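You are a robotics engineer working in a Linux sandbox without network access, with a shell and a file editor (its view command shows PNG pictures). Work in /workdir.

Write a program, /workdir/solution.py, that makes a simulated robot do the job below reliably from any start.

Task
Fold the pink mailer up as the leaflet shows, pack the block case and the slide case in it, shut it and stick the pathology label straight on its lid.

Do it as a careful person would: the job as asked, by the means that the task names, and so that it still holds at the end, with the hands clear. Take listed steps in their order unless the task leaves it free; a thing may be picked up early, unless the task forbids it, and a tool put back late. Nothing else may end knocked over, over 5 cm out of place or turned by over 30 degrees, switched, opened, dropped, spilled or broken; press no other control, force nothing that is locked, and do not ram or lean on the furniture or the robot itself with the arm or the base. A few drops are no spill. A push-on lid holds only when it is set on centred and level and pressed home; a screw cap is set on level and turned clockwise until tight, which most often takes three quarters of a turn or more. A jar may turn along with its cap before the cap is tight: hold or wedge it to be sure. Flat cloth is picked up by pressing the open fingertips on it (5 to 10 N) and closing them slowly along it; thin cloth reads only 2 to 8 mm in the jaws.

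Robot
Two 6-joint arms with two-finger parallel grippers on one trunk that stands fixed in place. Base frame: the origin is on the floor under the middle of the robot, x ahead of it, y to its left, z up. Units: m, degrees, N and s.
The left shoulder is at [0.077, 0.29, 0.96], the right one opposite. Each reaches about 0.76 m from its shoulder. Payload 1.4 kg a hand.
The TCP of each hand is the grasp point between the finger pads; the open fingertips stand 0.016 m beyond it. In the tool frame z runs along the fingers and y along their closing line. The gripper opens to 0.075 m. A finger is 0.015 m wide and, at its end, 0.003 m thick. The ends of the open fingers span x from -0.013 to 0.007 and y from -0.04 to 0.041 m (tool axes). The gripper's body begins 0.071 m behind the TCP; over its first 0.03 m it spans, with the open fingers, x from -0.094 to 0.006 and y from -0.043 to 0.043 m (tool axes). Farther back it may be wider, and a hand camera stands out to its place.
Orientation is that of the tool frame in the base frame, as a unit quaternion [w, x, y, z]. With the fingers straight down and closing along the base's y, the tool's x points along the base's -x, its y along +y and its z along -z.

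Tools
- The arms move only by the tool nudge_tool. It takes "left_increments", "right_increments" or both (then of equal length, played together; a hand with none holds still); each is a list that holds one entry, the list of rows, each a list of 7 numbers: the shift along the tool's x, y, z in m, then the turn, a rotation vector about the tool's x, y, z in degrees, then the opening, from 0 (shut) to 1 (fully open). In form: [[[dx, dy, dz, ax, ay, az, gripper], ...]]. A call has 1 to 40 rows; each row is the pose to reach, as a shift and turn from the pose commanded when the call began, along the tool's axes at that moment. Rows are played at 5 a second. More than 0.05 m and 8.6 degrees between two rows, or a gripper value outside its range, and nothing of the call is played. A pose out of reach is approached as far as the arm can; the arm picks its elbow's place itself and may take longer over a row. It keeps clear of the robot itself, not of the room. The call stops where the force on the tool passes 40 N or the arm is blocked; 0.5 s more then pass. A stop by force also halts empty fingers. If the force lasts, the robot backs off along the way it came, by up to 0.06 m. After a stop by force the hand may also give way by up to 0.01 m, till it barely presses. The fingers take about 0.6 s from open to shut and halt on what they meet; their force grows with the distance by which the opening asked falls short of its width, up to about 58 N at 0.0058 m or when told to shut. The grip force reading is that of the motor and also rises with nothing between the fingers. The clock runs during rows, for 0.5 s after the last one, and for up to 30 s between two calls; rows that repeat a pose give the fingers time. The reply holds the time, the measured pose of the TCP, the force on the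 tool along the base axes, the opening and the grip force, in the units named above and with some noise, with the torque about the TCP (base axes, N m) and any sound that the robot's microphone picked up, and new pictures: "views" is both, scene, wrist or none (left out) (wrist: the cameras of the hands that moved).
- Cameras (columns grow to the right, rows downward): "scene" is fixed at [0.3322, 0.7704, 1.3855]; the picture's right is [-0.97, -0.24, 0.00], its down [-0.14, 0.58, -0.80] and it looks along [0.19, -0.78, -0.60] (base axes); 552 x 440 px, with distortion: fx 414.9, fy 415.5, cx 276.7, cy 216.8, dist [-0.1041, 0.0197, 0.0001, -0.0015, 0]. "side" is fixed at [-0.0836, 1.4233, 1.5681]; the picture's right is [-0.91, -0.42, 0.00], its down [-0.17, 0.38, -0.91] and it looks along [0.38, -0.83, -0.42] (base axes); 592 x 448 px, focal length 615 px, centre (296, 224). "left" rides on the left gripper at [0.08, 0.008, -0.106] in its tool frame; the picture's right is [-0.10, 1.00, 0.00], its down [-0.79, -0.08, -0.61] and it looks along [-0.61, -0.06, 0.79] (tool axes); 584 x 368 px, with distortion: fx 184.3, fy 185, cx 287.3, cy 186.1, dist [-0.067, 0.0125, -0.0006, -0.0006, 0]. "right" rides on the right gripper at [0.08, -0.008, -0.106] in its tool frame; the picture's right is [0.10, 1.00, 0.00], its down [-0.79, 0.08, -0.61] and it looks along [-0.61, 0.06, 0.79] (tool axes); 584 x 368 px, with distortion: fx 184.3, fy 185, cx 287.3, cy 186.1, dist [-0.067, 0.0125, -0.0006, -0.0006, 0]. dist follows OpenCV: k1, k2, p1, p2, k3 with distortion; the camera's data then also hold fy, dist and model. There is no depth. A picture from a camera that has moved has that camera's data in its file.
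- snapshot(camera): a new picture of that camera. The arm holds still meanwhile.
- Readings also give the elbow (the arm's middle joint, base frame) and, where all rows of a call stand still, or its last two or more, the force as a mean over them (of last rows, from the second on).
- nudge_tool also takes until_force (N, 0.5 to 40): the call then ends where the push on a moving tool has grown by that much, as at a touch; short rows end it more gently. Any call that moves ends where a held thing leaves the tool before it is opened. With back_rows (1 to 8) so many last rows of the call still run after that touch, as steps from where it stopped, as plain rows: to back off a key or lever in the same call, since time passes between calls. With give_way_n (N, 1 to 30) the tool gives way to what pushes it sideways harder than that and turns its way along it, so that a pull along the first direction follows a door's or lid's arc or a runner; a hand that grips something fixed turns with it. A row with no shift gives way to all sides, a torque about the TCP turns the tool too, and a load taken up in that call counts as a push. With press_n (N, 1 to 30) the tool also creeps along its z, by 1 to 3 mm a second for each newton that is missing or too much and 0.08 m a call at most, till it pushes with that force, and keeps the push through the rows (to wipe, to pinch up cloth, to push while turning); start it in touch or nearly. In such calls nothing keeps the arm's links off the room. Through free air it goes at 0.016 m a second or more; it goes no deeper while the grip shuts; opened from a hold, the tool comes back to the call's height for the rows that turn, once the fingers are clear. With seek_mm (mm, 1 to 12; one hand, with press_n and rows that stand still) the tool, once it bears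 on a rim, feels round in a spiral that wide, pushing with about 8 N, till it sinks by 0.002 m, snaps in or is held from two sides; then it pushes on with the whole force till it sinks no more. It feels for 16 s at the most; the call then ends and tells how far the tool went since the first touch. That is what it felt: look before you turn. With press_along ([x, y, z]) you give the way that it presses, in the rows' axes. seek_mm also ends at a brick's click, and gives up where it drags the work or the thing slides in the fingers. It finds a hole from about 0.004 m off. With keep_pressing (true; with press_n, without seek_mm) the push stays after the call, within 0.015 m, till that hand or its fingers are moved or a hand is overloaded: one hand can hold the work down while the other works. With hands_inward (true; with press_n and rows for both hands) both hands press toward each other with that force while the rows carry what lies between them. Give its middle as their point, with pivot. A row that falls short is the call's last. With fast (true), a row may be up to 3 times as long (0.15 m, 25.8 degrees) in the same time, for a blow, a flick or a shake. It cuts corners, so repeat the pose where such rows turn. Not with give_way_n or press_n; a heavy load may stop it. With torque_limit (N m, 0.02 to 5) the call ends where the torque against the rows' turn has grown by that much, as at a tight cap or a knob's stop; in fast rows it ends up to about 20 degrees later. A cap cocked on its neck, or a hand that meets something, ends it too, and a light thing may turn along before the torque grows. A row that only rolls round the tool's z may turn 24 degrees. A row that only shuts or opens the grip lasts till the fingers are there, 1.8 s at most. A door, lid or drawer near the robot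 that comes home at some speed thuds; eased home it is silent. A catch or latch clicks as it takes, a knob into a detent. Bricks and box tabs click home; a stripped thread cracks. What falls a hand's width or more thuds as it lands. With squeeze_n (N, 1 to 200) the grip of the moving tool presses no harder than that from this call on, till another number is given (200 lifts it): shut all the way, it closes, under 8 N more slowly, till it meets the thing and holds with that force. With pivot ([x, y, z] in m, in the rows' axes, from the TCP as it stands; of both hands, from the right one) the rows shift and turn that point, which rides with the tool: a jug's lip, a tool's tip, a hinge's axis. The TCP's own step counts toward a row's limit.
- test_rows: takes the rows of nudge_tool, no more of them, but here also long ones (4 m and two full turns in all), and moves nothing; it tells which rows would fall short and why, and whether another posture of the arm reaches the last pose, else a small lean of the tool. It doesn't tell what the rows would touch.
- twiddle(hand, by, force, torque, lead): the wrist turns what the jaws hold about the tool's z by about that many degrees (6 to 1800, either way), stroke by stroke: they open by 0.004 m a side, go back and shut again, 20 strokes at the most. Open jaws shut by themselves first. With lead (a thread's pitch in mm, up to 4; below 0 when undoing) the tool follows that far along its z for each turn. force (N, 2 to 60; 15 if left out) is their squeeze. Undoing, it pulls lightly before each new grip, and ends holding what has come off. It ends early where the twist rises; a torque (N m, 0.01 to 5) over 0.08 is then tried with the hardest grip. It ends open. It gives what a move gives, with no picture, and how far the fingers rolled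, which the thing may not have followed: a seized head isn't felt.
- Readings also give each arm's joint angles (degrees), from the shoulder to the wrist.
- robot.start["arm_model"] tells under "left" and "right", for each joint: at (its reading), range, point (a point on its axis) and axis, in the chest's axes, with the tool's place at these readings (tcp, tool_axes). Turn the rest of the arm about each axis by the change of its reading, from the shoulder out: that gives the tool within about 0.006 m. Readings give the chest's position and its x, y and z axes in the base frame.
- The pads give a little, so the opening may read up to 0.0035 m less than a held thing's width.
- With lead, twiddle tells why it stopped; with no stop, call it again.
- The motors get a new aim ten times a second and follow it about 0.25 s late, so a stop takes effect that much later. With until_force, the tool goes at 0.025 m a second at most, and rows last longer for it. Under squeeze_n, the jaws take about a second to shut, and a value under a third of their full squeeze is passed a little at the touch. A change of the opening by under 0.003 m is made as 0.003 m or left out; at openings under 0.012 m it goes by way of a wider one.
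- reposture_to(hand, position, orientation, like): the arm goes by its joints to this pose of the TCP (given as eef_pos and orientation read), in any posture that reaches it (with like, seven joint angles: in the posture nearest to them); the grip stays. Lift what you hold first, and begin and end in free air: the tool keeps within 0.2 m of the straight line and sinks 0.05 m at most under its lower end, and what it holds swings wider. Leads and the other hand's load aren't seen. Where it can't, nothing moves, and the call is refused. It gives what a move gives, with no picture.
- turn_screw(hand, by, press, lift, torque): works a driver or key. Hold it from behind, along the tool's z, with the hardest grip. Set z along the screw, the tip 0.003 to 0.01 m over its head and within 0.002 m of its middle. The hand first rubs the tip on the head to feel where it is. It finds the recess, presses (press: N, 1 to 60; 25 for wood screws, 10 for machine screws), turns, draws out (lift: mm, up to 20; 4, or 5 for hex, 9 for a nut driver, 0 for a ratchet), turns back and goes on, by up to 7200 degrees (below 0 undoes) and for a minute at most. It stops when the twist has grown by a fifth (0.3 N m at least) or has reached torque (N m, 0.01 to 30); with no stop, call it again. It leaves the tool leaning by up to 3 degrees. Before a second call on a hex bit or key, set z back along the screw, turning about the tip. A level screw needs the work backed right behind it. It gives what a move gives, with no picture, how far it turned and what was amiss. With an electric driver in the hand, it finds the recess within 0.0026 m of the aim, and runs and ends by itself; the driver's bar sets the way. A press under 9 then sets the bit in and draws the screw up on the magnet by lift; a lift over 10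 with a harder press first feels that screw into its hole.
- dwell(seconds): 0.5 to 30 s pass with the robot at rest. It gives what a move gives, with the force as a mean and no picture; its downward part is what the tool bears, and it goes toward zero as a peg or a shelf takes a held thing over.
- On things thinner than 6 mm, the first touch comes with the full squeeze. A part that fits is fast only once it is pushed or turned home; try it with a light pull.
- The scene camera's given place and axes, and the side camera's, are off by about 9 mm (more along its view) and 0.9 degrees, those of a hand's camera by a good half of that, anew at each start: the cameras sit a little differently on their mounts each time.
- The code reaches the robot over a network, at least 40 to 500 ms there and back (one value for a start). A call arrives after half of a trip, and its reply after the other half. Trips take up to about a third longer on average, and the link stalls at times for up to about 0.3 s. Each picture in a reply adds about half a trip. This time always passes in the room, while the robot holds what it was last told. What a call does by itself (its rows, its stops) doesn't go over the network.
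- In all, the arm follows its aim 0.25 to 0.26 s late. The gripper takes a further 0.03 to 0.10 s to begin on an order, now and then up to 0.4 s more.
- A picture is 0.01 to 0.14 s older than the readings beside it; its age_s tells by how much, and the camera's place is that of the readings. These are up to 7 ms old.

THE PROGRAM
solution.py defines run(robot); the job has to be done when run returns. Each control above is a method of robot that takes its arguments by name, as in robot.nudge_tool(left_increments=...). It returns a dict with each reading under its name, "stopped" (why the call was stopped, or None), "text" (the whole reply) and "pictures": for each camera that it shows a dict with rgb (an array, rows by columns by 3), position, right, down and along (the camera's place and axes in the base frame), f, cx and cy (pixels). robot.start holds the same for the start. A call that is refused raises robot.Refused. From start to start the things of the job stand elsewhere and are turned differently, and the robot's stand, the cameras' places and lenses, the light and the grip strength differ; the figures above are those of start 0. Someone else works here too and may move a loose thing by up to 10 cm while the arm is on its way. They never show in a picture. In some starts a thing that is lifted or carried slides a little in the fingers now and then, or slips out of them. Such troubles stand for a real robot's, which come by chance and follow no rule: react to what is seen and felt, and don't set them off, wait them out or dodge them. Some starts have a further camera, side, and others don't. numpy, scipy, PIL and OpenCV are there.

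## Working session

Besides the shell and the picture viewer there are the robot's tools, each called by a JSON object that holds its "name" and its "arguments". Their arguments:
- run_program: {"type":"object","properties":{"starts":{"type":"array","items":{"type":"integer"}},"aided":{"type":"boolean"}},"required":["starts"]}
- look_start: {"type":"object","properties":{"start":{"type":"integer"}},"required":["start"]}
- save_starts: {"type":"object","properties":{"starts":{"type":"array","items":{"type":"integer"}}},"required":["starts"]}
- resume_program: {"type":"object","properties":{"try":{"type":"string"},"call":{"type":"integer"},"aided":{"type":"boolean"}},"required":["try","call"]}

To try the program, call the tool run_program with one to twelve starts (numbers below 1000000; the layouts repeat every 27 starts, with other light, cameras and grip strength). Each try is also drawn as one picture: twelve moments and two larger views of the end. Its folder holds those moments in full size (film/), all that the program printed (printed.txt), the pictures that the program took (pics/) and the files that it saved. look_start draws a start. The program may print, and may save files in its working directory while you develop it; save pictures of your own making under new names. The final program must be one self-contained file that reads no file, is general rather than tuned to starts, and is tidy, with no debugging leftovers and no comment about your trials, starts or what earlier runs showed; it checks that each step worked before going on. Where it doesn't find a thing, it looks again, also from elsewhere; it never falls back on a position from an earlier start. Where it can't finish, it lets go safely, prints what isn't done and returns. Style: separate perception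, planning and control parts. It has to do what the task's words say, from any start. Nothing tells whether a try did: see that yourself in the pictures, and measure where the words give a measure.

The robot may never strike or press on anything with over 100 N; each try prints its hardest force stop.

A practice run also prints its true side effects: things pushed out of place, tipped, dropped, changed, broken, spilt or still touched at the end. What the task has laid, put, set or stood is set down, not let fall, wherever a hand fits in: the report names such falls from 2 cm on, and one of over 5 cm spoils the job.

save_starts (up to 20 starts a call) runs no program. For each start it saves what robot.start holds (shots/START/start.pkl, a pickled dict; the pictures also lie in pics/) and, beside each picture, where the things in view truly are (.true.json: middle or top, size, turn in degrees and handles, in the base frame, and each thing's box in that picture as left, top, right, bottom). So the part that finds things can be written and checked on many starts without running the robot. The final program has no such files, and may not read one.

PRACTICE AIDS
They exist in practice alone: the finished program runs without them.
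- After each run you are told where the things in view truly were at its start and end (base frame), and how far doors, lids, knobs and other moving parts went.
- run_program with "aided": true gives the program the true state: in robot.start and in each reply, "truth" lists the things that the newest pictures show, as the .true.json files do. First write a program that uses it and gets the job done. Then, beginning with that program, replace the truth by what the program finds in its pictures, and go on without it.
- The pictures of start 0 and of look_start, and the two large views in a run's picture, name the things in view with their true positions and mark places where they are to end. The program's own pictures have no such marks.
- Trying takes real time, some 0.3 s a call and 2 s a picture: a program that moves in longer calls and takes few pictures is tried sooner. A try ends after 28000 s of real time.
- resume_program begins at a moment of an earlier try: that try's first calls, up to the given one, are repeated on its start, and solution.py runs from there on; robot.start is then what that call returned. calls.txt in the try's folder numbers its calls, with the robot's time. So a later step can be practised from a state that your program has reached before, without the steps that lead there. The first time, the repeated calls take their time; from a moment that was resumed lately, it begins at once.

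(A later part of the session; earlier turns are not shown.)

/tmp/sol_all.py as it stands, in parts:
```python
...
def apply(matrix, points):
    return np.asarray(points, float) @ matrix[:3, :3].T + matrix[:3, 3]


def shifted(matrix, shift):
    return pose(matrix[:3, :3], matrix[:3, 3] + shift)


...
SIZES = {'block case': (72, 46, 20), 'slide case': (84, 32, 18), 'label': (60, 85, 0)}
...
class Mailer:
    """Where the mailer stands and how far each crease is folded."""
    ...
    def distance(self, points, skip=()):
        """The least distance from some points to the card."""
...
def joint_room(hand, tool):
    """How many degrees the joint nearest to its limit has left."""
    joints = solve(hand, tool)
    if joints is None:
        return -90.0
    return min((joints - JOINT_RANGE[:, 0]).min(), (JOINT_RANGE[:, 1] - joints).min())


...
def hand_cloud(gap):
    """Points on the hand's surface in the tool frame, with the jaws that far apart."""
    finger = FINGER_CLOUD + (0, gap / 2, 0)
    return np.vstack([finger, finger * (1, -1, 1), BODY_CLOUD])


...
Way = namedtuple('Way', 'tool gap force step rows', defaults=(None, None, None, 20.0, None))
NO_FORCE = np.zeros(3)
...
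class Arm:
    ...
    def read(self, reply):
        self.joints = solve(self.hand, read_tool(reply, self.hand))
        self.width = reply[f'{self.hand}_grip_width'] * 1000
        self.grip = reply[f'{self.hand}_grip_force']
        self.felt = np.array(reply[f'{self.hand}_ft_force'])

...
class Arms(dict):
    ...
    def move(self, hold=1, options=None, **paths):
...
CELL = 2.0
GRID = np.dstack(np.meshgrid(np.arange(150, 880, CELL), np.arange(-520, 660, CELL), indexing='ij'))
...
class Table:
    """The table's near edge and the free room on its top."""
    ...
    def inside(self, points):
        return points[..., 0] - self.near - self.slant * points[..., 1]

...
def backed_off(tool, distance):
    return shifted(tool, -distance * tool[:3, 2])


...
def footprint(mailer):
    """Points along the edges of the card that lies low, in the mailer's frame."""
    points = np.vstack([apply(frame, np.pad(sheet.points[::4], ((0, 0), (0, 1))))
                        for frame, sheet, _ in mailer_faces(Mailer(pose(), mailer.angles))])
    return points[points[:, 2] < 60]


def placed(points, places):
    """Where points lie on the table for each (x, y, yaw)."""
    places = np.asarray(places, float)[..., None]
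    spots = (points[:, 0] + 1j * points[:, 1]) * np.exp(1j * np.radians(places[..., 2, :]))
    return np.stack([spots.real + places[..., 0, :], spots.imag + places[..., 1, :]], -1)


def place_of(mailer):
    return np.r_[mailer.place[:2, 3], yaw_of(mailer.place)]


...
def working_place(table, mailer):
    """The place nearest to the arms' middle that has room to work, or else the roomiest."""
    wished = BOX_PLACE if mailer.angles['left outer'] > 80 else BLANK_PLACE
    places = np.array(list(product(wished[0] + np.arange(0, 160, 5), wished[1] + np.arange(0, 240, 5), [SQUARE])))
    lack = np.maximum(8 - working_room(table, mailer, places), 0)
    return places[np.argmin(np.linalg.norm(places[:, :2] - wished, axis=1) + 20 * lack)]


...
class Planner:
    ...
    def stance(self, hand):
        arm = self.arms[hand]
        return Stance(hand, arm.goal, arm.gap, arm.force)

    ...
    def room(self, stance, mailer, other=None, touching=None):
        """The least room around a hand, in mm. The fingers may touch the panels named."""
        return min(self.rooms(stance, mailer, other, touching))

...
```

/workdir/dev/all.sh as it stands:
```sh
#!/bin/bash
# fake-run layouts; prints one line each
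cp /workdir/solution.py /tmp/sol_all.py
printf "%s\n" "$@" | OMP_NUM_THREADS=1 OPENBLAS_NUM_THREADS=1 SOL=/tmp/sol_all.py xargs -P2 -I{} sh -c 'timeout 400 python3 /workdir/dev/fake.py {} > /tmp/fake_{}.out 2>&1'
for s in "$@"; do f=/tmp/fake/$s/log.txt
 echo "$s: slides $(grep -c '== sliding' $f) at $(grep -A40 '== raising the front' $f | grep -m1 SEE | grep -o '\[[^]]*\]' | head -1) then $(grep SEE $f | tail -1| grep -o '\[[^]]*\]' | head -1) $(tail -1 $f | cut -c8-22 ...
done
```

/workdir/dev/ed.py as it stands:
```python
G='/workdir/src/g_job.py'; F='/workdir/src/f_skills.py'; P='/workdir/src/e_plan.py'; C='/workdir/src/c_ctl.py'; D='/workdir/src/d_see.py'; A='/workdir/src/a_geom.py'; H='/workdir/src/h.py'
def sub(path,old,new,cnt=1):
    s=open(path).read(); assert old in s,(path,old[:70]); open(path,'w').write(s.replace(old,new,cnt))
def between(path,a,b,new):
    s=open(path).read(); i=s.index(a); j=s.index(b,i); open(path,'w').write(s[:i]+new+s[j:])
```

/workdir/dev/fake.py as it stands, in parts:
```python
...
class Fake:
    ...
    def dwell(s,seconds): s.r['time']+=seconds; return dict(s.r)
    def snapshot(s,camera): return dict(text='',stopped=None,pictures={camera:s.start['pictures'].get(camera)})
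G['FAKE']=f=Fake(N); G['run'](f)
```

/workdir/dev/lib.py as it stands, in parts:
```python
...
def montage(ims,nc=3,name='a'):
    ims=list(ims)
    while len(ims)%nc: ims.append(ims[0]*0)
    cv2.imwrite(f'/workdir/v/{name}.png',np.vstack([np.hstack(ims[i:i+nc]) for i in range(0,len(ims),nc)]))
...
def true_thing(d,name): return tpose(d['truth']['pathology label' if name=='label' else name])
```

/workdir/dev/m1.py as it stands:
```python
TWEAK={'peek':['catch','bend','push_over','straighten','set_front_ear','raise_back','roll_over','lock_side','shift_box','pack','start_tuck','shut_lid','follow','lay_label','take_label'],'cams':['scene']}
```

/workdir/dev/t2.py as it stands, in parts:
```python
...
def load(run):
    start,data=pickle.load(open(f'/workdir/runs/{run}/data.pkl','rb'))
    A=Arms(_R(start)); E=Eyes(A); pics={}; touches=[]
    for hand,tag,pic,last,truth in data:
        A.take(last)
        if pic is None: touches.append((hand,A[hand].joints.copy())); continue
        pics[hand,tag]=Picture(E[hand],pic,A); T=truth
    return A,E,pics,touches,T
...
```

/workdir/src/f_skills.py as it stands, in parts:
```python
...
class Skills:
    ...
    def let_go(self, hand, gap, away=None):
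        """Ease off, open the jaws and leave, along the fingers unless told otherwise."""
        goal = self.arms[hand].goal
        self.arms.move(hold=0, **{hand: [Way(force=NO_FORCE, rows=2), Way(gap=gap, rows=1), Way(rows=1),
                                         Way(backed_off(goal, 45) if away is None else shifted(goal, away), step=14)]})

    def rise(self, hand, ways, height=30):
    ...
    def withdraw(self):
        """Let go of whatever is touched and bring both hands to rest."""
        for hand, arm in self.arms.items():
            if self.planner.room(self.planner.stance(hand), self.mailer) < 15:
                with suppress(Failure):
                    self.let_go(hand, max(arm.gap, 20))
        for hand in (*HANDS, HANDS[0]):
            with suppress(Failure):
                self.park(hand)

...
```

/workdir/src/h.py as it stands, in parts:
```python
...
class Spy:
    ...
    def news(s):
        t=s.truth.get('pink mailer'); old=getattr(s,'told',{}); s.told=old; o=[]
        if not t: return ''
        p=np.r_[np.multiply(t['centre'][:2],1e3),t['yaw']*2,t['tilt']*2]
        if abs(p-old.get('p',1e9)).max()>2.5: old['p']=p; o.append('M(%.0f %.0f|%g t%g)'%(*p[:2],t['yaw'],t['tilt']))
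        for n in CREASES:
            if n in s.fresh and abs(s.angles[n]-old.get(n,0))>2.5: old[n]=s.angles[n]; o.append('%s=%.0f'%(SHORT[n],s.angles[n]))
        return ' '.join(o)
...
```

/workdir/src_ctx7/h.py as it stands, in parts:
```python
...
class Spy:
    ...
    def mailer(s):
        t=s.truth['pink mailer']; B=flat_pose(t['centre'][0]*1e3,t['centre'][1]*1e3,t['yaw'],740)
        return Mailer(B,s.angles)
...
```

```bash
cd /workdir && python3 - <<'E'
exec(open('/workdir/dev/ed.py').read())
sub(F,"""        self.arms.move(hold=0, **{hand: [Way(force=NO_FORCE, rows=2), Way(gap=gap, rows=1), Way(rows=1),
                                         Way(backed_off(goal, 45) if away is None else shifted(goal, away), step=14)]})
""","""        ends = (backed_off(goal, 45) if away is None else shifted(goal, away), shifted(goal, 30 * Z))
        end = next((end for end in ends if joint_room(hand, end) > -3), goal)
        self.arms.move(hold=0, **{hand: [Way(force=NO_FORCE, rows=2), Way(gap=gap, rows=1), Way(rows=1), Way(end, step=14)]})
""")
sub(F,"if self.planner.room(self.planner.stance(hand), self.mailer) < 15:","if arm.force.any() or self.mailer.distance(apply(arm.tool, hand_cloud(arm.width))) < 15:")
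E
./mk dev/m1.py;  timeout 400 dev/all.sh 0 2 | cut -c1-250
```

```text
0: slides 2 at [408.0 145.0 -90.0] then [410.0 20.0 -90.0] call 433 763s N   0!
2: slides 2 at [408.0 180.0 -90.0] then [410.0 70.0 -90.0] call 430 752s N   0!
```

{"name": "run_program", "arguments": {"starts": [20,17,0,1,2,4], "aided": true}}

```text
start 20: the program ran to its end; ended at 138 s after 60 calls; force stops 0; side effects: post box is still touched; picture: runs/058_start20/film.png
truly, at the start (base frame, m): pink mailer middle [0.389, 0.033, 0.741], turned -87.0 degrees; block case middle [0.563, -0.236, 0.758], turned -87.0 degrees; pink mailer inside top [0.393, 0.034, 0.743], turned -87.0 degrees; slide case middle [0.491, -0.24, 0.757], turned -87.0 degrees; pathology label middle [0.664, -0.231, 0.823], turned -87.0 degrees; pink mailer front wall middle [0.306, 0.029, 0.741], turned to 0.0 degrees (shut 90.0, open 0.0); pink mailer left front ear middle [0.303, 0.132, 0.741], turned to -0.0 degrees (shut 90.0, open 0.0); pink mailer right front ear middle [0.312, -0.073, 0.741], turned to -0.0 degrees (shut 90.0, open 0.0); pink mailer left outer wall middle [0.384, 0.148, 0.741], turned to -0.0 degrees (shut 90.0, open 0.0); pink mailer right outer wall middle [0.395, -0.081, 0.741], turned to -0.0 degrees (shut 90.0, open 0.0); pink mailer right inner wall middle [0.398, -0.15, 0.741], turned to -0.0 degrees (shut 90.0, open 0.0); pink mailer left wall top middle [0.382, 0.183, 0.741], turned to -0.0 degrees (shut 90.0, open 0.0); pink mailer right wall top middle [0.396, -0.116, 0.741], turned to -0.0 degrees (shut 90.0, open 0.0); pink mailer back wall middle [0.472, 0.037, 0.741], turned to -0.0 degrees (shut 90.0, open 0.0); pink mailer left inner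 wall middle [0.38, 0.217, 0.741], turned to -0.0 degrees (shut 90.0, open 0.0); pink mailer left back ear middle [0.466, 0.14, 0.741], turned to 0.0 degrees (shut 90.0, open 0.0)
truly, at the end (base frame, m): pink mailer middle [0.409, 0.044, 0.741], turned -92.0 degrees; block case middle [0.563, -0.236, 0.758], turned -87.0 degrees; pink mailer inside top [0.413, 0.044, 0.743], turned -92.0 degrees; slide case middle [0.491, -0.24, 0.757], turned -87.0 degrees; pathology label middle [0.664, -0.231, 0.823], turned -87.0 degrees; pink mailer left front ear middle [0.33, 0.149, 0.742], turned to 0.0 degrees (shut 90.0, open 0.0); pink mailer back wall middle [0.492, 0.042, 0.742], turned to 0.0 degrees (shut 90.0, open 0.0); pink mailer left outer wall middle [0.412, 0.159, 0.742], turned to 0.0 degrees (shut 90.0, open 0.0); pink mailer right outer wall middle [0.406, -0.071, 0.742], turned to 0.0 degrees (shut 90.0, open 0.0); pink mailer left wall top middle [0.413, 0.194, 0.742], turned to -0.0 degrees (shut 90.0, open 0.0); pink mailer right back ear middle [0.488, -0.061, 0.742], turned to 0.0 degrees (shut 90.0, open 0.0); pink mailer left inner wall middle [0.414, 0.228, 0.742], turned to 0.0 degrees (shut 90.0, open 0.0); pink mailer front wall middle [0.326, 0.046, 0.742], turned to 0.0 degrees (shut 90.0, open 0.0); pink mailer right wall top middle [0.405, -0.106, 0.742], turned to -0.0 degrees (shut 90.0, open 0.0); pink mailer right front ear middle [0.324, -0.056, 0.742], turned to 0.0 degrees (shut 90.0, open 0.0); pink mailer lid middle [0.573, 0.039, 0.742], turned to 0.0 degrees (shut 90.0, open 0.0)
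truly, parts that move: pink mailer front wall turns from 90 (shut) to 0 (open) degrees: 0 at the start, 0 to 0 on the way, 0 at the end; pink mailer left front ear turns from 90 (shut) to 0 (open) degrees: -0 at the start, -0 to -0 on the way, 0 at the end; pink mailer right front ear turns from 90 (shut) to 0 (open) degrees: -0 at the start, -0 to -0 on the way, 0 at the end; pink mailer left outer wall turns from 90 (shut) to 0 (open) degrees: -0 at the start, -0 to -0 on the way, 0 at the end; pink mailer right outer wall turns from 90 (shut) to 0 (open) degrees: -0 at the start, -0 to -0 on the way, 0 at the end; pink mailer right inner wall turns from 90 (shut) to 0 (open) degrees: -0 at the start, -0 to 0.1 on the way, 0.1 at the end; pink mailer left wall top turns from 90 (shut) to 0 (open) degrees: -0 at the start, -0 to -0 on the way, -0 at the end; pink mailer right wall top turns from 90 (shut) to 0 (open) degrees: -0 at the start, -0 to -0 on the way, -0 at the end
^^^^^^^^^^^^^^^^^^^^^^^^^^^^^^^^^^^^^^^^^^^^^^^^^^^^^^^^^^^^^^^^^^^^^
  File "solution.py", line 2212, in <lambda>
    else: f=getattr(cls,name); setattr(cls,name,lambda *a,**k:g(f,*a,**k))
                                                              ~^^^^^^^^^^
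  File "solution.py", line 2225, in _move
    o.append('|| '+SPY.news())
                   ~~~~~~~~^^
  File "solution.py", line 2202, in news
    if abs(p-old.get('p',1e9)).max()>2.5: old['p']=p; o.append('M(%.0f %.0f|%g t%g)'%(*p[:2],t['yaw'],t['tilt']))
             ^^^^^^^
AttributeError: 'function' object has no attribute 'get'

start 17: the program ran to its end; ended at 222 s after 91 calls; force stops 0; side effects: post box is still touched; picture: runs/058_start17/film.png
truly, at the start (base frame, m): pink mailer middle [0.415, -0.028, 0.741], turned 53.0 degrees; block case middle [0.54, -0.28, 0.758], turned -88.0 degrees; pink mailer inside top [0.412, -0.026, 0.743], turned 53.0 degrees; slide case middle [0.468, -0.281, 0.757], turned -88.0 degrees; pathology label middle [0.641, -0.277, 0.823], turned -88.0 degrees; pink mailer lid middle [0.284, 0.072, 0.741], turned to -0.0 degrees (shut 90.0, open 0.0); pink mailer left lid wing middle [0.227, -0.004, 0.741], turned to 0.0 degrees (shut 90.0, open 0.0); pink mailer tuck flap middle [0.223, 0.119, 0.741], turned to -0.0 degrees (shut 90.0, open 0.0); pink mailer back wall middle [0.349, 0.022, 0.741], turned to -0.0 degrees (shut 90.0, open 0.0); pink mailer left inner wall middle [0.303, -0.174, 0.741], turned to -0.0 degrees (shut 90.0, open 0.0); pink mailer left back ear middle [0.288, -0.06, 0.741], turned to 0.0 degrees (shut 90.0, open 0.0); pink mailer left wall top middle [0.324, -0.147, 0.741], turned to -0.0 degrees (shut 90.0, open 0.0); pink mailer right lid wing middle [0.342, 0.147, 0.741], turned to 0.0 degrees (shut 90.0, open 0.0); pink mailer left front ear middle [0.417, -0.159, 0.741], turned to -0.0 degrees (shut 90.0, open 0.0); pink mailer left outer wall middle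 [0.345, -0.12, 0.741], turned to -0.0 degrees (shut 90.0, open 0.0); pink mailer right back ear middle [0.412, 0.103, 0.741], turned to 0.0 degrees (shut 90.0, open 0.0)
truly, at the end (base frame, m): pink mailer middle [0.429, 0.04, 0.741], turned -87.0 degrees; block case middle [0.54, -0.28, 0.758], turned -88.0 degrees; pink mailer inside top [0.432, 0.04, 0.743], turned -87.0 degrees; slide case middle [0.468, -0.281, 0.757], turned -88.0 degrees; pathology label middle [0.641, -0.277, 0.823], turned -88.0 degrees; pink mailer left front ear middle [0.341, 0.138, 0.742], turned to 0.0 degrees (shut 90.0, open 0.0); pink mailer back wall middle [0.512, 0.045, 0.741], turned to 0.0 degrees (shut 90.0, open 0.0); pink mailer left outer wall middle [0.422, 0.155, 0.742], turned to 0.0 degrees (shut 90.0, open 0.0); pink mailer left wall top middle [0.42, 0.189, 0.742], turned to -0.0 degrees (shut 90.0, open 0.0); pink mailer right outer wall middle [0.435, -0.075, 0.742], turned to 0.0 degrees (shut 90.0, open 0.0); pink mailer right back ear middle [0.516, -0.058, 0.742], turned to 0.0 degrees (shut 90.0, open 0.0); pink mailer left inner wall middle [0.418, 0.223, 0.742], turned to 0.0 degrees (shut 90.0, open 0.0); pink mailer front wall middle [0.346, 0.035, 0.742], turned to 0.0 degrees (shut 90.0, open 0.0); pink mailer right wall top middle [0.437, -0.11, 0.742], turned to 0.0 degrees (shut 90.0, open 0.0); pink mailer right front ear middle [0.353, -0.067, 0.742], turned to 0.0 degrees (shut 90.0, open 0.0); pink mailer lid middle [0.593, 0.049, 0.741], turned to -0.0 degrees (shut 90.0, open 0.0)
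truly, parts that move: pink mailer lid turns from 90 (shut) to 0 (open) degrees: -0 at the start, -0 to -0 on the way, -0 at the end; pink mailer left lid wing turns from 90 (shut) to 0 (open) degrees: 0 at the start, 0 to 0.1 on the way, 0 at the end; pink mailer tuck flap turns from 90 (shut) to 0 (open) degrees: -0 at the start, -0 to -0 on the way, 0 at the end; pink mailer back wall turns from 90 (shut) to 0 (open) degrees: -0 at the start, -0 to -0 on the way, 0 at the end; pink mailer left inner wall turns from 90 (shut) to 0 (open) degrees: -0 at the start, -0 to -0 on the way, 0 at the end; pink mailer left back ear turns from 90 (shut) to 0 (open) degrees: 0 at the start, 0 to 0 on the way, 0 at the end; pink mailer left wall top turns from 90 (shut) to 0 (open) degrees: -0 at the start, -0 to -0 on the way, -0 at the end; pink mailer right lid wing turns from 90 (shut) to 0 (open) degrees: 0 at the start, 0 to 0 on the way, 0 at the end
^^^^^^^^^^^^^^^^^^^^^^^^^^^^^^^^^^^^^^^^^^^^^^^^^^^^^^^^^^^^^^^^^^^^^
  File "solution.py", line 2212, in <lambda>
    else: f=getattr(cls,name); setattr(cls,name,lambda *a,**k:g(f,*a,**k))
                                                              ~^^^^^^^^^^
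  File "solution.py", line 2225, in _move
    o.append('|| '+SPY.news())
                   ~~~~~~~~^^
  File "solution.py", line 2202, in news
    if abs(p-old.get('p',1e9)).max()>2.5: old['p']=p; o.append('M(%.0f %.0f|%g t%g)'%(*p[:2],t['yaw'],t['tilt']))
             ^^^^^^^
AttributeError: 'function' object has no attribute 'get'

start 0: the program ran to its end; ended at 129 s after 55 calls; force stops 0; side effects: post box is still touched; picture: runs/058_start0/film.png
truly, at the start (base frame, m): pink mailer middle [0.431, 0.192, 0.741], turned -110.0 degrees; block case middle [0.547, -0.183, 0.758], turned -102.0 degrees; pink mailer inside top [0.434, 0.191, 0.743], turned -110.0 degrees; slide case middle [0.477, -0.168, 0.757], turned -102.0 degrees; pathology label middle [0.646, -0.204, 0.823], turned -102.0 degrees; pink mailer right front ear middle [0.318, 0.125, 0.741], turned to -0.0 degrees (shut 90.0, open 0.0); pink mailer front wall middle [0.353, 0.221, 0.741], turned to 0.0 degrees (shut 90.0, open 0.0); pink mailer right outer wall middle [0.39, 0.085, 0.741], turned to -0.0 degrees (shut 90.0, open 0.0); pink mailer right wall top middle [0.378, 0.052, 0.741], turned to -0.0 degrees (shut 90.0, open 0.0); pink mailer right inner wall middle [0.366, 0.02, 0.741], turned to -0.0 degrees (shut 90.0, open 0.0); pink mailer right back ear middle [0.471, 0.068, 0.741], turned to 0.0 degrees (shut 90.0, open 0.0); pink mailer left front ear middle [0.39, 0.317, 0.741], turned to -0.0 degrees (shut 90.0, open 0.0); pink mailer back wall middle [0.509, 0.163, 0.741], turned to -0.0 degrees (shut 90.0, open 0.0); pink mailer left outer wall middle [0.471, 0.3, 0.741], turned to -0.0 degrees (shut 90.0, open 0.0); pink mailer right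 lid wing middle [0.551, 0.046, 0.741], turned to 0.0 degrees (shut 90.0, open 0.0); pink mailer left wall top middle [0.483, 0.333, 0.741], turned to -0.0 degrees (shut 90.0, open 0.0)
truly, at the end (base frame, m): pink mailer middle [0.419, 0.151, 0.741], turned -94.0 degrees; block case middle [0.547, -0.183, 0.758], turned -102.0 degrees; pink mailer inside top [0.423, 0.151, 0.743], turned -94.0 degrees; slide case middle [0.477, -0.168, 0.757], turned -102.0 degrees; pathology label middle [0.646, -0.204, 0.823], turned -102.0 degrees; pink mailer left front ear middle [0.345, 0.259, 0.742], turned to 0.0 degrees (shut 90.0, open 0.0); pink mailer back wall middle [0.502, 0.145, 0.741], turned to 0.0 degrees (shut 90.0, open 0.0); pink mailer left outer wall middle [0.427, 0.266, 0.742], turned to 0.0 degrees (shut 90.0, open 0.0); pink mailer left wall top middle [0.43, 0.3, 0.742], turned to -0.0 degrees (shut 90.0, open 0.0); pink mailer right outer wall middle [0.41, 0.036, 0.742], turned to 0.0 degrees (shut 90.0, open 0.0); pink mailer right back ear middle [0.493, 0.043, 0.742], turned to 0.0 degrees (shut 90.0, open 0.0); pink mailer left inner wall middle [0.433, 0.334, 0.742], turned to 0.0 degrees (shut 90.0, open 0.0); pink mailer front wall middle [0.336, 0.157, 0.742], turned to 0.0 degrees (shut 90.0, open 0.0); pink mailer right wall top middle [0.408, 0.002, 0.742], turned to -0.0 degrees (shut 90.0, open 0.0); pink mailer right front ear middle [0.33, 0.055, 0.742], turned to 0.0 degrees (shut 90.0, open 0.0); pink mailer lid middle [0.583, 0.139, 0.742], turned to 0.0 degrees (shut 90.0, open 0.0)
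truly, parts that move: pink mailer right front ear turns from 90 (shut) to 0 (open) degrees: -0 at the start, -0 to -0 on the way, 0 at the end; pink mailer front wall turns from 90 (shut) to 0 (open) degrees: 0 at the start, 0 to 0 on the way, 0 at the end; pink mailer right outer wall turns from 90 (shut) to 0 (open) degrees: -0 at the start, -0 to -0 on the way, 0 at the end; pink mailer right wall top turns from 90 (shut) to 0 (open) degrees: -0 at the start, -0 to -0 on the way, -0 at the end; pink mailer right inner wall turns from 90 (shut) to 0 (open) degrees: -0 at the start, -0 to -0 on the way, 0 at the end; pink mailer right back ear turns from 90 (shut) to 0 (open) degrees: 0 at the start, 0 to 0 on the way, 0 at the end; pink mailer left front ear turns from 90 (shut) to 0 (open) degrees: -0 at the start, -0 to -0 on the way, 0 at the end; pink mailer back wall turns from 90 (shut) to 0 (open) degrees: -0 at the start, -0 to -0 on the way, 0 at the end
^^^^^^^^^^^^^^^^^^^^^^^^^^^^^^^^^^^^^^^^^^^^^^^^^^^^^^^^^^^^^^^^^^^^^
  File "solution.py", line 2212, in <lambda>
    else: f=getattr(cls,name); setattr(cls,name,lambda *a,**k:g(f,*a,**k))
                                                              ~^^^^^^^^^^
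  File "solution.py", line 2225, in _move
    o.append('|| '+SPY.news())
                   ~~~~~~~~^^
  File "solution.py", line 2202, in news
    if abs(p-old.get('p',1e9)).max()>2.5: old['p']=p; o.append('M(%.0f %.0f|%g t%g)'%(*p[:2],t['yaw'],t['tilt']))
             ^^^^^^^
AttributeError: 'function' object has no attribute 'get'

start 1: the program ran to its end; ended at 139 s after 67 calls; force stops 0; side effects: post box is still touched; picture: runs/058_start1/film.png
truly, at the start (base frame, m): pink mailer middle [0.478, 0.057, 0.741], turned -112.0 degrees; block case middle [0.638, -0.224, 0.758], turned -95.0 degrees; pink mailer inside top [0.482, 0.055, 0.743], turned -112.0 degrees; slide case middle [0.566, -0.217, 0.757], turned -95.0 degrees; pathology label middle [0.738, -0.233, 0.823], turned -95.0 degrees; pink mailer right front ear middle [0.364, -0.007, 0.741], turned to -0.0 degrees (shut 90.0, open 0.0); pink mailer front wall middle [0.402, 0.088, 0.741], turned to 0.0 degrees (shut 90.0, open 0.0); pink mailer right inner wall middle [0.409, -0.113, 0.741], turned to -0.0 degrees (shut 90.0, open 0.0); pink mailer right wall top middle [0.422, -0.082, 0.741], turned to -0.0 degrees (shut 90.0, open 0.0); pink mailer left front ear middle [0.442, 0.182, 0.741], turned to -0.0 degrees (shut 90.0, open 0.0); pink mailer right outer wall middle [0.435, -0.05, 0.741], turned to -0.0 degrees (shut 90.0, open 0.0); pink mailer right back ear middle [0.515, -0.069, 0.741], turned to 0.0 degrees (shut 90.0, open 0.0); pink mailer left outer wall middle [0.522, 0.163, 0.741], turned to -0.0 degrees (shut 90.0, open 0.0); pink mailer back wall middle [0.555, 0.025, 0.741], turned to -0.0 degrees (shut 90.0, open 0.0); pink mailer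 left wall top middle [0.535, 0.195, 0.741], turned to -0.0 degrees (shut 90.0, open 0.0); pink mailer right lid wing middle [0.594, -0.094, 0.741], turned to 0.0 degrees (shut 90.0, open 0.0)
truly, at the end (base frame, m): pink mailer middle [0.505, 0.089, 0.741], turned -95.0 degrees; block case middle [0.638, -0.224, 0.758], turned -95.0 degrees; pink mailer inside top [0.509, 0.088, 0.743], turned -95.0 degrees; slide case middle [0.566, -0.217, 0.757], turned -95.0 degrees; pathology label middle [0.738, -0.233, 0.823], turned -95.0 degrees; pink mailer left front ear middle [0.432, 0.198, 0.742], turned to 0.0 degrees (shut 90.0, open 0.0); pink mailer back wall middle [0.587, 0.081, 0.741], turned to 0.0 degrees (shut 90.0, open 0.0); pink mailer left outer wall middle [0.515, 0.203, 0.742], turned to 0.0 degrees (shut 90.0, open 0.0); pink mailer left wall top middle [0.518, 0.238, 0.742], turned to -0.0 degrees (shut 90.0, open 0.0); pink mailer right outer wall middle [0.494, -0.026, 0.742], turned to 0.0 degrees (shut 90.0, open 0.0); pink mailer right back ear middle [0.577, -0.021, 0.742], turned to 0.0 degrees (shut 90.0, open 0.0); pink mailer left inner wall middle [0.521, 0.272, 0.742], turned to 0.0 degrees (shut 90.0, open 0.0); pink mailer front wall middle [0.422, 0.096, 0.742], turned to 0.0 degrees (shut 90.0, open 0.0); pink mailer right wall top middle [0.491, -0.061, 0.742], turned to -0.0 degrees (shut 90.0, open 0.0); pink mailer right front ear middle [0.414, -0.006, 0.742], turned to 0.0 degrees (shut 90.0, open 0.0); pink mailer lid middle [0.668, 0.074, 0.742], turned to 0.0 degrees (shut 90.0, open 0.0)
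truly, parts that move: pink mailer right front ear turns from 90 (shut) to 0 (open) degrees: -0 at the start, -0 to -0 on the way, 0 at the end; pink mailer front wall turns from 90 (shut) to 0 (open) degrees: 0 at the start, 0 to 0 on the way, 0 at the end; pink mailer right inner wall turns from 90 (shut) to 0 (open) degrees: -0 at the start, -0 to -0 on the way, 0 at the end; pink mailer right wall top turns from 90 (shut) to 0 (open) degrees: -0 at the start, -0 to -0 on the way, -0 at the end; pink mailer left front ear turns from 90 (shut) to 0 (open) degrees: -0 at the start, -0 to -0 on the way, 0 at the end; pink mailer right outer wall turns from 90 (shut) to 0 (open) degrees: -0 at the start, -0 to -0 on the way, 0 at the end; pink mailer right back ear turns from 90 (shut) to 0 (open) degrees: 0 at the start, 0 to 0 on the way, 0 at the end; pink mailer left outer wall turns from 90 (shut) to 0 (open) degrees: -0 at the start, -0 to -0 on the way, 0 at the end
^^^^^^^^^^^^^^^^^^^^^^^^^^^^^^^^^^^^^^^^^^^^^^^^^^^^^^^^^^^^^^^^^^^^^
  File "solution.py", line 2212, in <lambda>
    else: f=getattr(cls,name); setattr(cls,name,lambda *a,**k:g(f,*a,**k))
                                                              ~^^^^^^^^^^
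  File "solution.py", line 2225, in _move
    o.append('|| '+SPY.news())
                   ~~~~~~~~^^
  File "solution.py", line 2202, in news
    if abs(p-old.get('p',1e9)).max()>2.5: old['p']=p; o.append('M(%.0f %.0f|%g t%g)'%(*p[:2],t['yaw'],t['tilt']))
             ^^^^^^^
AttributeError: 'function' object has no attribute 'get'

start 2: the program ran to its end; ended at 133 s after 53 calls; force stops 0; side effects: post box is still touched; picture: runs/058_start2/film.png
truly, at the start (base frame, m): pink mailer middle [0.404, 0.277, 0.741], turned -104.0 degrees; block case middle [0.47, -0.11, 0.758], turned -90.0 degrees; pink mailer inside top [0.408, 0.277, 0.743], turned -104.0 degrees; slide case middle [0.398, -0.11, 0.757], turned -90.0 degrees; pathology label middle [0.571, -0.11, 0.823], turned -90.0 degrees; pink mailer right front ear middle [0.3, 0.198, 0.741], turned to -0.0 degrees (shut 90.0, open 0.0); pink mailer right wall top middle [0.368, 0.132, 0.741], turned to -0.0 degrees (shut 90.0, open 0.0); pink mailer right outer wall middle [0.377, 0.166, 0.741], turned to -0.0 degrees (shut 90.0, open 0.0); pink mailer right inner wall middle [0.36, 0.099, 0.741], turned to -0.0 degrees (shut 90.0, open 0.0); pink mailer front wall middle [0.324, 0.297, 0.741], turned to 0.0 degrees (shut 90.0, open 0.0); pink mailer right back ear middle [0.459, 0.158, 0.741], turned to 0.0 degrees (shut 90.0, open 0.0); pink mailer back wall middle [0.485, 0.257, 0.741], turned to -0.0 degrees (shut 90.0, open 0.0); pink mailer left front ear middle [0.35, 0.397, 0.741], turned to -0.0 degrees (shut 90.0, open 0.0); pink mailer right lid wing middle [0.541, 0.146, 0.741], turned to 0.0 degrees (shut 90.0, open 0.0); pink mailer left outer wall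 middle [0.432, 0.389, 0.741], turned to -0.0 degrees (shut 90.0, open 0.0); pink mailer lid middle [0.564, 0.238, 0.741], turned to -0.0 degrees (shut 90.0, open 0.0)
truly, at the end (base frame, m): pink mailer middle [0.4, 0.225, 0.741], turned -92.0 degrees; block case middle [0.47, -0.11, 0.758], turned -90.0 degrees; pink mailer inside top [0.404, 0.225, 0.743], turned -92.0 degrees; slide case middle [0.398, -0.11, 0.757], turned -90.0 degrees; pathology label middle [0.571, -0.11, 0.823], turned -90.0 degrees; pink mailer left front ear middle [0.323, 0.331, 0.742], turned to 0.0 degrees (shut 90.0, open 0.0); pink mailer back wall middle [0.483, 0.222, 0.741], turned to 0.0 degrees (shut 90.0, open 0.0); pink mailer left outer wall middle [0.405, 0.34, 0.742], turned to 0.0 degrees (shut 90.0, open 0.0); pink mailer right outer wall middle [0.395, 0.11, 0.742], turned to 0.0 degrees (shut 90.0, open 0.0); pink mailer left wall top middle [0.406, 0.375, 0.742], turned to -0.0 degrees (shut 90.0, open 0.0); pink mailer right back ear middle [0.477, 0.12, 0.742], turned to 0.0 degrees (shut 90.0, open 0.0); pink mailer left inner wall middle [0.407, 0.409, 0.742], turned to 0.0 degrees (shut 90.0, open 0.0); pink mailer front wall middle [0.317, 0.229, 0.742], turned to 0.0 degrees (shut 90.0, open 0.0); pink mailer right wall top middle [0.394, 0.075, 0.742], turned to -0.0 degrees (shut 90.0, open 0.0); pink mailer right front ear middle [0.314, 0.126, 0.742], turned to 0.0 degrees (shut 90.0, open 0.0); pink mailer lid middle [0.564, 0.219, 0.742], turned to 0.0 degrees (shut 90.0, open 0.0)
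truly, parts that move: pink mailer right front ear turns from 90 (shut) to 0 (open) degrees: -0 at the start, -0 to -0 on the way, 0 at the end; pink mailer right wall top turns from 90 (shut) to 0 (open) degrees: -0 at the start, -0 to -0 on the way, -0 at the end; pink mailer right outer wall turns from 90 (shut) to 0 (open) degrees: -0 at the start, -0 to -0 on the way, 0 at the end; pink mailer right inner wall turns from 90 (shut) to 0 (open) degrees: -0 at the start, -0 to -0 on the way, 0 at the end; pink mailer front wall turns from 90 (shut) to 0 (open) degrees: 0 at the start, 0 to 0 on the way, 0 at the end; pink mailer right back ear turns from 90 (shut) to 0 (open) degrees: 0 at the start, 0 to 0 on the way, 0 at the end; pink mailer back wall turns from 90 (shut) to 0 (open) degrees: -0 at the start, -0 to -0 on the way, 0 at the end; pink mailer left front ear turns from 90 (shut) to 0 (open) degrees: -0 at the start, -0 to -0 on the way, 0 at the end
^^^^^^^^^^^^^^^^^^^^^^^^^^^^^^^^^^^^^^^^^^^^^^^^^^^^^^^^^^^^^^^^^^^^^
  File "solution.py", line 2212, in <lambda>
    else: f=getattr(cls,name); setattr(cls,name,lambda *a,**k:g(f,*a,**k))
                                                              ~^^^^^^^^^^
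  File "solution.py", line 2225, in _move
    o.append('|| '+SPY.news())
                   ~~~~~~~~^^
  File "solution.py", line 2202, in news
    if abs(p-old.get('p',1e9)).max()>2.5: old['p']=p; o.append('M(%.0f %.0f|%g t%g)'%(*p[:2],t['yaw'],t['tilt']))
             ^^^^^^^
AttributeError: 'function' object has no attribute 'get'

start 4: the program ran to its end; ended at 191 s after 119 calls; force stops 0; side effects: none; picture: runs/058_start4/film.png
truly, at the start (base frame, m): pink mailer middle [0.402, 0.119, 0.741], turned 5.0 degrees; block case middle [0.466, -0.225, 0.758], turned -89.0 degrees; pink mailer inside top [0.402, 0.123, 0.743], turned 5.0 degrees; slide case middle [0.394, -0.226, 0.757], turned -89.0 degrees; pathology label middle [0.566, -0.223, 0.823], turned -89.0 degrees; pink mailer left outer wall middle [0.287, 0.108, 0.741], turned to -0.0 degrees (shut 90.0, open 0.0); pink mailer left wall top middle [0.253, 0.105, 0.741], turned to -0.0 degrees (shut 90.0, open 0.0); pink mailer left front ear middle [0.307, 0.028, 0.741], turned to -0.0 degrees (shut 90.0, open 0.0); pink mailer left inner wall middle [0.219, 0.102, 0.741], turned to -0.0 degrees (shut 90.0, open 0.0); pink mailer left back ear middle [0.292, 0.191, 0.741], turned to 0.0 degrees (shut 90.0, open 0.0); pink mailer front wall middle [0.41, 0.036, 0.741], turned to 0.0 degrees (shut 90.0, open 0.0); pink mailer back wall middle [0.394, 0.202, 0.741], turned to -0.0 degrees (shut 90.0, open 0.0); pink mailer left lid wing middle [0.292, 0.274, 0.741], turned to 0.0 degrees (shut 90.0, open 0.0); pink mailer lid middle [0.387, 0.283, 0.741], turned to -0.0 degrees (shut 90.0, open 0.0); pink mailer right front ear middle [0.512, 0.047, 0.741], turned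 to -0.0 degrees (shut 90.0, open 0.0); pink mailer right outer wall middle [0.516, 0.129, 0.741], turned to -0.0 degrees (shut 90.0, open 0.0)
truly, at the end (base frame, m): pink mailer middle [0.402, 0.119, 0.741], turned 5.0 degrees; block case middle [0.466, -0.225, 0.758], turned -89.0 degrees; pink mailer inside top [0.402, 0.123, 0.743], turned 5.0 degrees; slide case middle [0.394, -0.226, 0.757], turned -89.0 degrees; pathology label middle [0.566, -0.223, 0.823], turned -89.0 degrees; pink mailer left lid wing middle [0.292, 0.274, 0.741], turned to 0.0 degrees (shut 90.0, open 0.0); pink mailer tuck flap middle [0.38, 0.36, 0.741], turned to -0.0 degrees (shut 90.0, open 0.0); pink mailer lid middle [0.387, 0.283, 0.741], turned to -0.0 degrees (shut 90.0, open 0.0); pink mailer left back ear middle [0.292, 0.191, 0.741], turned to 0.0 degrees (shut 90.0, open 0.0); pink mailer back wall middle [0.394, 0.202, 0.741], turned to -0.0 degrees (shut 90.0, open 0.0); pink mailer right lid wing middle [0.482, 0.291, 0.741], turned to 0.0 degrees (shut 90.0, open 0.0); pink mailer left outer wall middle [0.287, 0.108, 0.741], turned to -0.0 degrees (shut 90.0, open 0.0); pink mailer left wall top middle [0.253, 0.105, 0.741], turned to -0.0 degrees (shut 90.0, open 0.0); pink mailer right back ear middle [0.497, 0.209, 0.741], turned to 0.0 degrees (shut 90.0, open 0.0); dispatch board middle [0.516, -0.224, 0.744], turned -89.0 degrees; pink mailer left inner wall middle [0.219, 0.102, 0.741], turned to -0.0 degrees (shut 90.0, open 0.0)
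truly, parts that move: pink mailer left outer wall turns from 90 (shut) to 0 (open) degrees: -0 at the start, -0 to -0 on the way, -0 at the end; pink mailer left wall top turns from 90 (shut) to 0 (open) degrees: -0 at the start, -0 to -0 on the way, -0 at the end; pink mailer left front ear turns from 90 (shut) to 0 (open) degrees: -0 at the start, -0 to -0 on the way, -0 at the end; pink mailer left inner wall turns from 90 (shut) to 0 (open) degrees: -0 at the start, -0 to -0 on the way, -0 at the end; pink mailer left back ear turns from 90 (shut) to 0 (open) degrees: 0 at the start, 0 to 0 on the way, 0 at the end; pink mailer front wall turns from 90 (shut) to 0 (open) degrees: 0 at the start, 0 to 0 on the way, 0 at the end; pink mailer back wall turns from 90 (shut) to 0 (open) degrees: -0 at the start, -0 to -0 on the way, -0 at the end; pink mailer left lid wing turns from 90 (shut) to 0 (open) degrees: 0 at the start, 0 to 0 on the way, 0 at the end
Stopped: sliding the blank into place did not work. Not done: sliding the blank into place, studying the blank, finding the label, bending a front ear up, bending the front wall up, folding the front wall, folding the left front ear, bending the left back ear up, folding the left back ear, folding the right front ear, bending the right back ear up, folding the right back ear, making the back and right walls, making the left wall, sliding the box into place, packing the block case, packing the slide case, folding the tuck flap, folding the right wing, folding the left wing, shutting the lid, sticking the label on.
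```

```bash
cd /workdir && sed -i "s/old=getattr(s,'told',{}); s.told=old;/old=s.__dict__.setdefault('told',{});/" src/h.py && sed -i "s/return dict(text='',stopped=None,pictures=/return dict(truth=list(T.values()),text='',stopped=None,pictures=/" dev/fake.py && ./mk dev/m1.py && timeout 300 python3 dev/fake.py 20; tail -1 /tmp/fake/20/log.txt | cut -c1-80; head -24 runs/058_start4/log.txt | cut -c1-190 | grep -v "visit\|park"; grep FAIL runs/058_start4/log.txt | sort | uniq -c
cat > dev/tab.py <<'E'
exec(open('/workdir/dev/lib.py').read())
ims=[]
for r in sys.argv[1:]:
    d=pickle.load(open(sorted(glob.glob(f'/workdir/runs/{r}/ck_*.pkl'),key=lambda f:int(f.split('_')[-1][:-4]))[0],'rb'))
    t=Table.__new__(Table); t.__dict__=d['table']; m=Mailer(*d['mailer'])
    im=np.uint8(np.dstack([(t.distances>0)*200]*3)); im[(t.inside(GRID)<0)]//=2
    w=working_place(t,m)
    for pl,c in ((place_of(m),(200,100,255)),(w,(0,160,0))):
        for p in placed(footprint(m),pl): cv2.circle(im,tuple(((p-GRID[0,0])/CELL).astype(int)[::-1].tolist()),1,c,-1)
    for n in SIZES:
        if ('pathology label' if n=='label' else n) in d['truth']: cv2.circle(im,tuple(((true_thing(d,n)[:2,3]-GRID[0,0])/CELL).astype(int)[::-1].tolist()),4,(255,0,0),-1)
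    ims.append(im[::-1,::-1][60:,40:-40]); print(r,'edge %.0f %.3f'%(t.near,t.slant),'work',w)
montage(ims,3)
E
python3 dev/tab.py 058_start{0,1,2,4,17,20}
```

```text
== end call 435 772s M(389 33 1|-87 t0) 
 CAL#0 6/6 [418.7 117.8 4.9]err[16.6 -2.7 -0.7]-0.1 strain[0.4 1.1 0.7 0.9 1.3 0.9] [0.3 -0.4 0.4 -4.1 -0.6 -1.5][2.3 2.6 -2.5 -0.2 0.1 0.0] [-0.4 0.3 -0.3 -2.0 -0.9 2.3][-3.8 1.0 -1.1 -0.0 
 THING#1 block case 0.75 [479.1 -223.2 747.3]-89.1 err[-1.5 13.1 -0.7]-0.1
 THING#2 slide case 0.57 [407.5 -224.8 748.7]-89.2 err[-0.9 13.5 0.7]-0.2
 THING#3 label 0.26 NONE
== sliding the blank into place | call 18 37s
   choose 16 stroke<slide 1 [np.float64(0.6777717719027442), 20, array([-95., 170.,   3.]), array([  0., -80.,   3.])] [192.  16.  20.  50.  58.  40.  83. 154. 148.]
   >> 19 left hand out of reach, approached as far as the arm can: row 9 (row 9: the arm would meet the robot's body; short by 0.005 m and 1.0 degrees)
 FAILURE a move was cut short: out of reach play<travel<slide
     14  FAILURE a move was cut short: out of reach play<travel<slide
      1  FAILURE sliding the blank into place did not work 
058_start0 edge 274 0.005 work [418 135 -90]
058_start1 edge 365 -0.017 work [503  90 -90]
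058_start2 edge 232 -0.000 work [408 210 -90]
058_start4 edge 238 0.011 work [408  90 -90]
058_start17 edge 276 0.000 work [418  45 -90]
058_start20 edge 274 0.000 work [413  55 -90]
```

View /workdir/v/a.png

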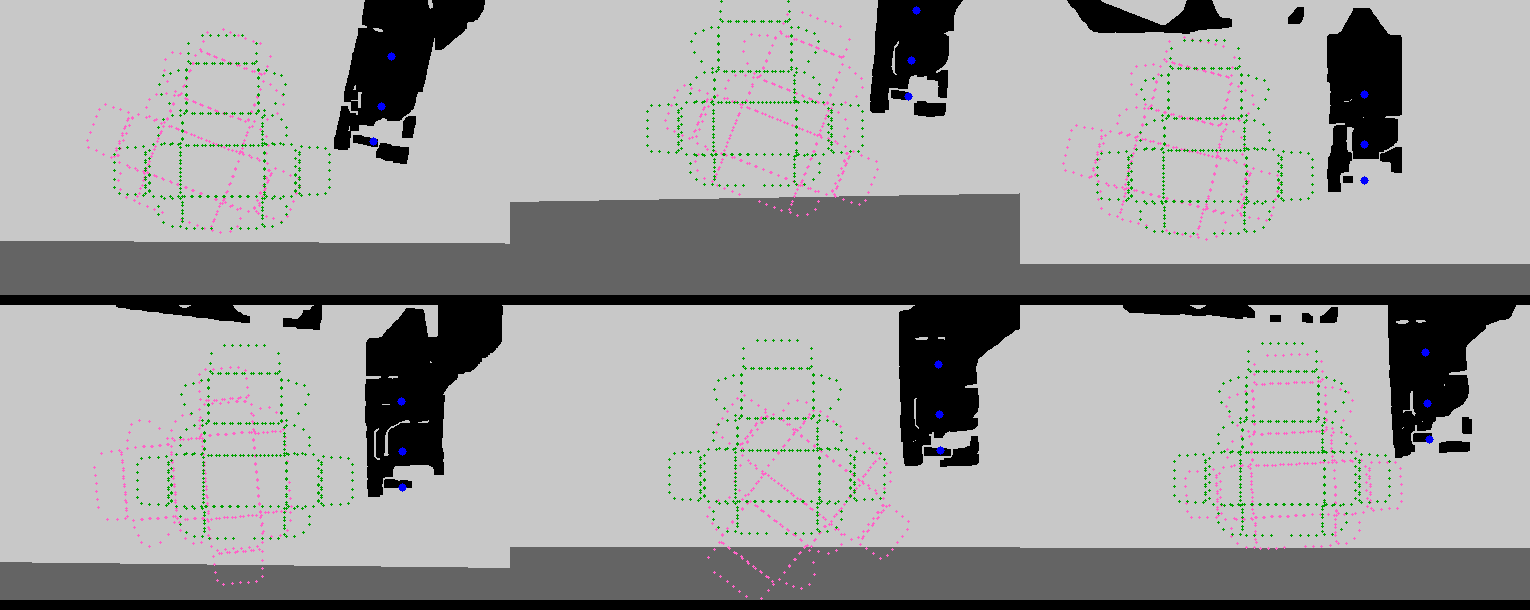

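```bash
cd /workdir && grep "park\|visit" runs/058_start4/log.txt | grep " L\[" | cut -c1-100 | sed -n '1,9p;20,24p;34,37p'; grep ">>" runs/058_start4/log.txt | sed -n '2p;8p;14p' | cut -c30-; grep -h CAL runs/058_*/log.txt | cut -c1-64; grep -h "SEE" runs/058_start{0,1,2,17,20}/log.txt | cut -c1-70 | awk '{printf "%s ",$2} END{print ""}'
```

```text
   1 travel<park L[-243 -144 176] e[-2.9 -2.1 1.5] F[1 1 1] w74.9
   3 travel<park L[-241 -142 173] e[-1.2 -0.3 -0.9] F[-0 -1 -0] w74.9
   4 travel<park L[-240 -141 174] e[-0.2 0.5 0.1] F[-1 2 0] w74.9
   12 travel<visit L[-70 -151 248] e[0.3 -0.8 -1.8] F[-1 -2 -2] w74.9
   14 travel<visit L[-12 -30 186] e[-2.2 -0.3 -4.3] F[1 1 1] w74.9
   16 travel<visit L[-190 30 207] e[-0.2 0.2 -2.6] F[0 -3 -1] w74.9
   18 travel<park L[-241 -142 175] e[-0.5 -0.6 0.5] F[0 1 -0] w74.9
   20 travel<park L[-92 230 174] e[-1.5 -0.5 -1.1] F[0 0 -2] w0.0 g38
   22 travel<park L[-95 230 171] e[-3.8 -0.7 -4.0] F[-2 0 -0] w0.0 g38
   48 travel<park L[-88 234 176] e[-0.0 -0.1 1.1] F[1 1 0] w0.0 g37
   50 travel<park L[-91 234 173] e[-2.9 -0.3 -1.7] F[-1 -1 -0] w0.0 g37
   51 travel<visit L[-9 42 110] e[-2.4 0.7 4.2] F[-1 -0 1] w0.0 g38
   55 travel<park L[-89 236 175] e[-0.8 1.3 0.6] F[1 0 -1] w0.0 g38
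   57 travel<park L[-93 236 173] e[-3.9 1.3 -2.0] F[-2 1 -2] w0.0 g37
   79 travel<visit L[-11 42 109] e[-4.2 -0.2 3.3] F[1 -1 0] w0.0 g38
   83 travel<park L[-87 236 177] e[1.0 1.6 1.8] F[-0 1 -1] w0.0 g38
   85 travel<park L[-90 237 173] e[-1.5 2.3 -1.2] F[-2 0 -0] w0.0 g38
   86 travel<visit L[-9 44 113] e[-2.6 1.9 7.4] F[0 1 0] w0.0 g38
ch, approached as far as the arm can: row 6 (row 6: the arm would meet the robot's body; short by 0.007 m and 1.0 degrees)
ch, approached as far as the arm can: row 6 (row 6: the arm would meet the robot's body; short by 0.005 m and 1.0 degrees)
ach, approached as far as the arm can: row 6 (row 6: the arm would meet the robot's body; short by 0.008 m and 1.0 degrees)
 CAL#0 6/6 [433.9 193.0 -111.0]err[-1.9 2.4 -0.3]-1.0 strain[0.4
 CAL#6 10/10 [419.8 150.8 -94.5]err[0.1 0.8 -3.2]-0.5 strain[1.7
 CAL#0 6/6 [469.7 56.8 -111.7]err[3.3 -7.6 -1.6]0.3 strain[0.7 0
 CAL#8 9/9 [493.3 90.3 -94.5]err[-0.3 -11.8 -2.6]0.5 strain[0.7 
 CAL#0 6/6 [415.8 -25.3 52.4]err[2.7 1.0 -0.9]-0.6 strain[0.6 0.
 CAL#14 10/10 [425.1 37.5 -87.3]err[2.3 -4.0 -2.4]-0.3 strain[0.
 CAL#0 6/6 [413.8 277.0 -104.0]err[-2.4 9.5 0.2]-0.0 strain[0.6 
 CAL#6 9/9 [410.5 220.4 -92.7]err[4.2 10.7 -4.1]-0.7 strain[2.1 
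 CAL#0 6/6 [390.0 32.7 -87.3]err[0.3 1.0 -1.1]-0.3 strain[0.9 0.
 CAL#6 10/10 [408.2 45.1 -91.6]err[-1.1 -0.9 -1.2]0.4 strain[1.4
 CAL#0 6/6 [418.7 117.8 4.9]err[16.6 -2.7 -0.7]-0.1 strain[0.4 1
0.85 0.87 0.85 0.83 0.90 0.85 0.89 0.75 0.88 0.90 0.88 0.79 0.86 0.82 0.91 0.89 0.89 0.81 0.88 0.84 0.90 0.86 0.86 0.90 0.84 
```

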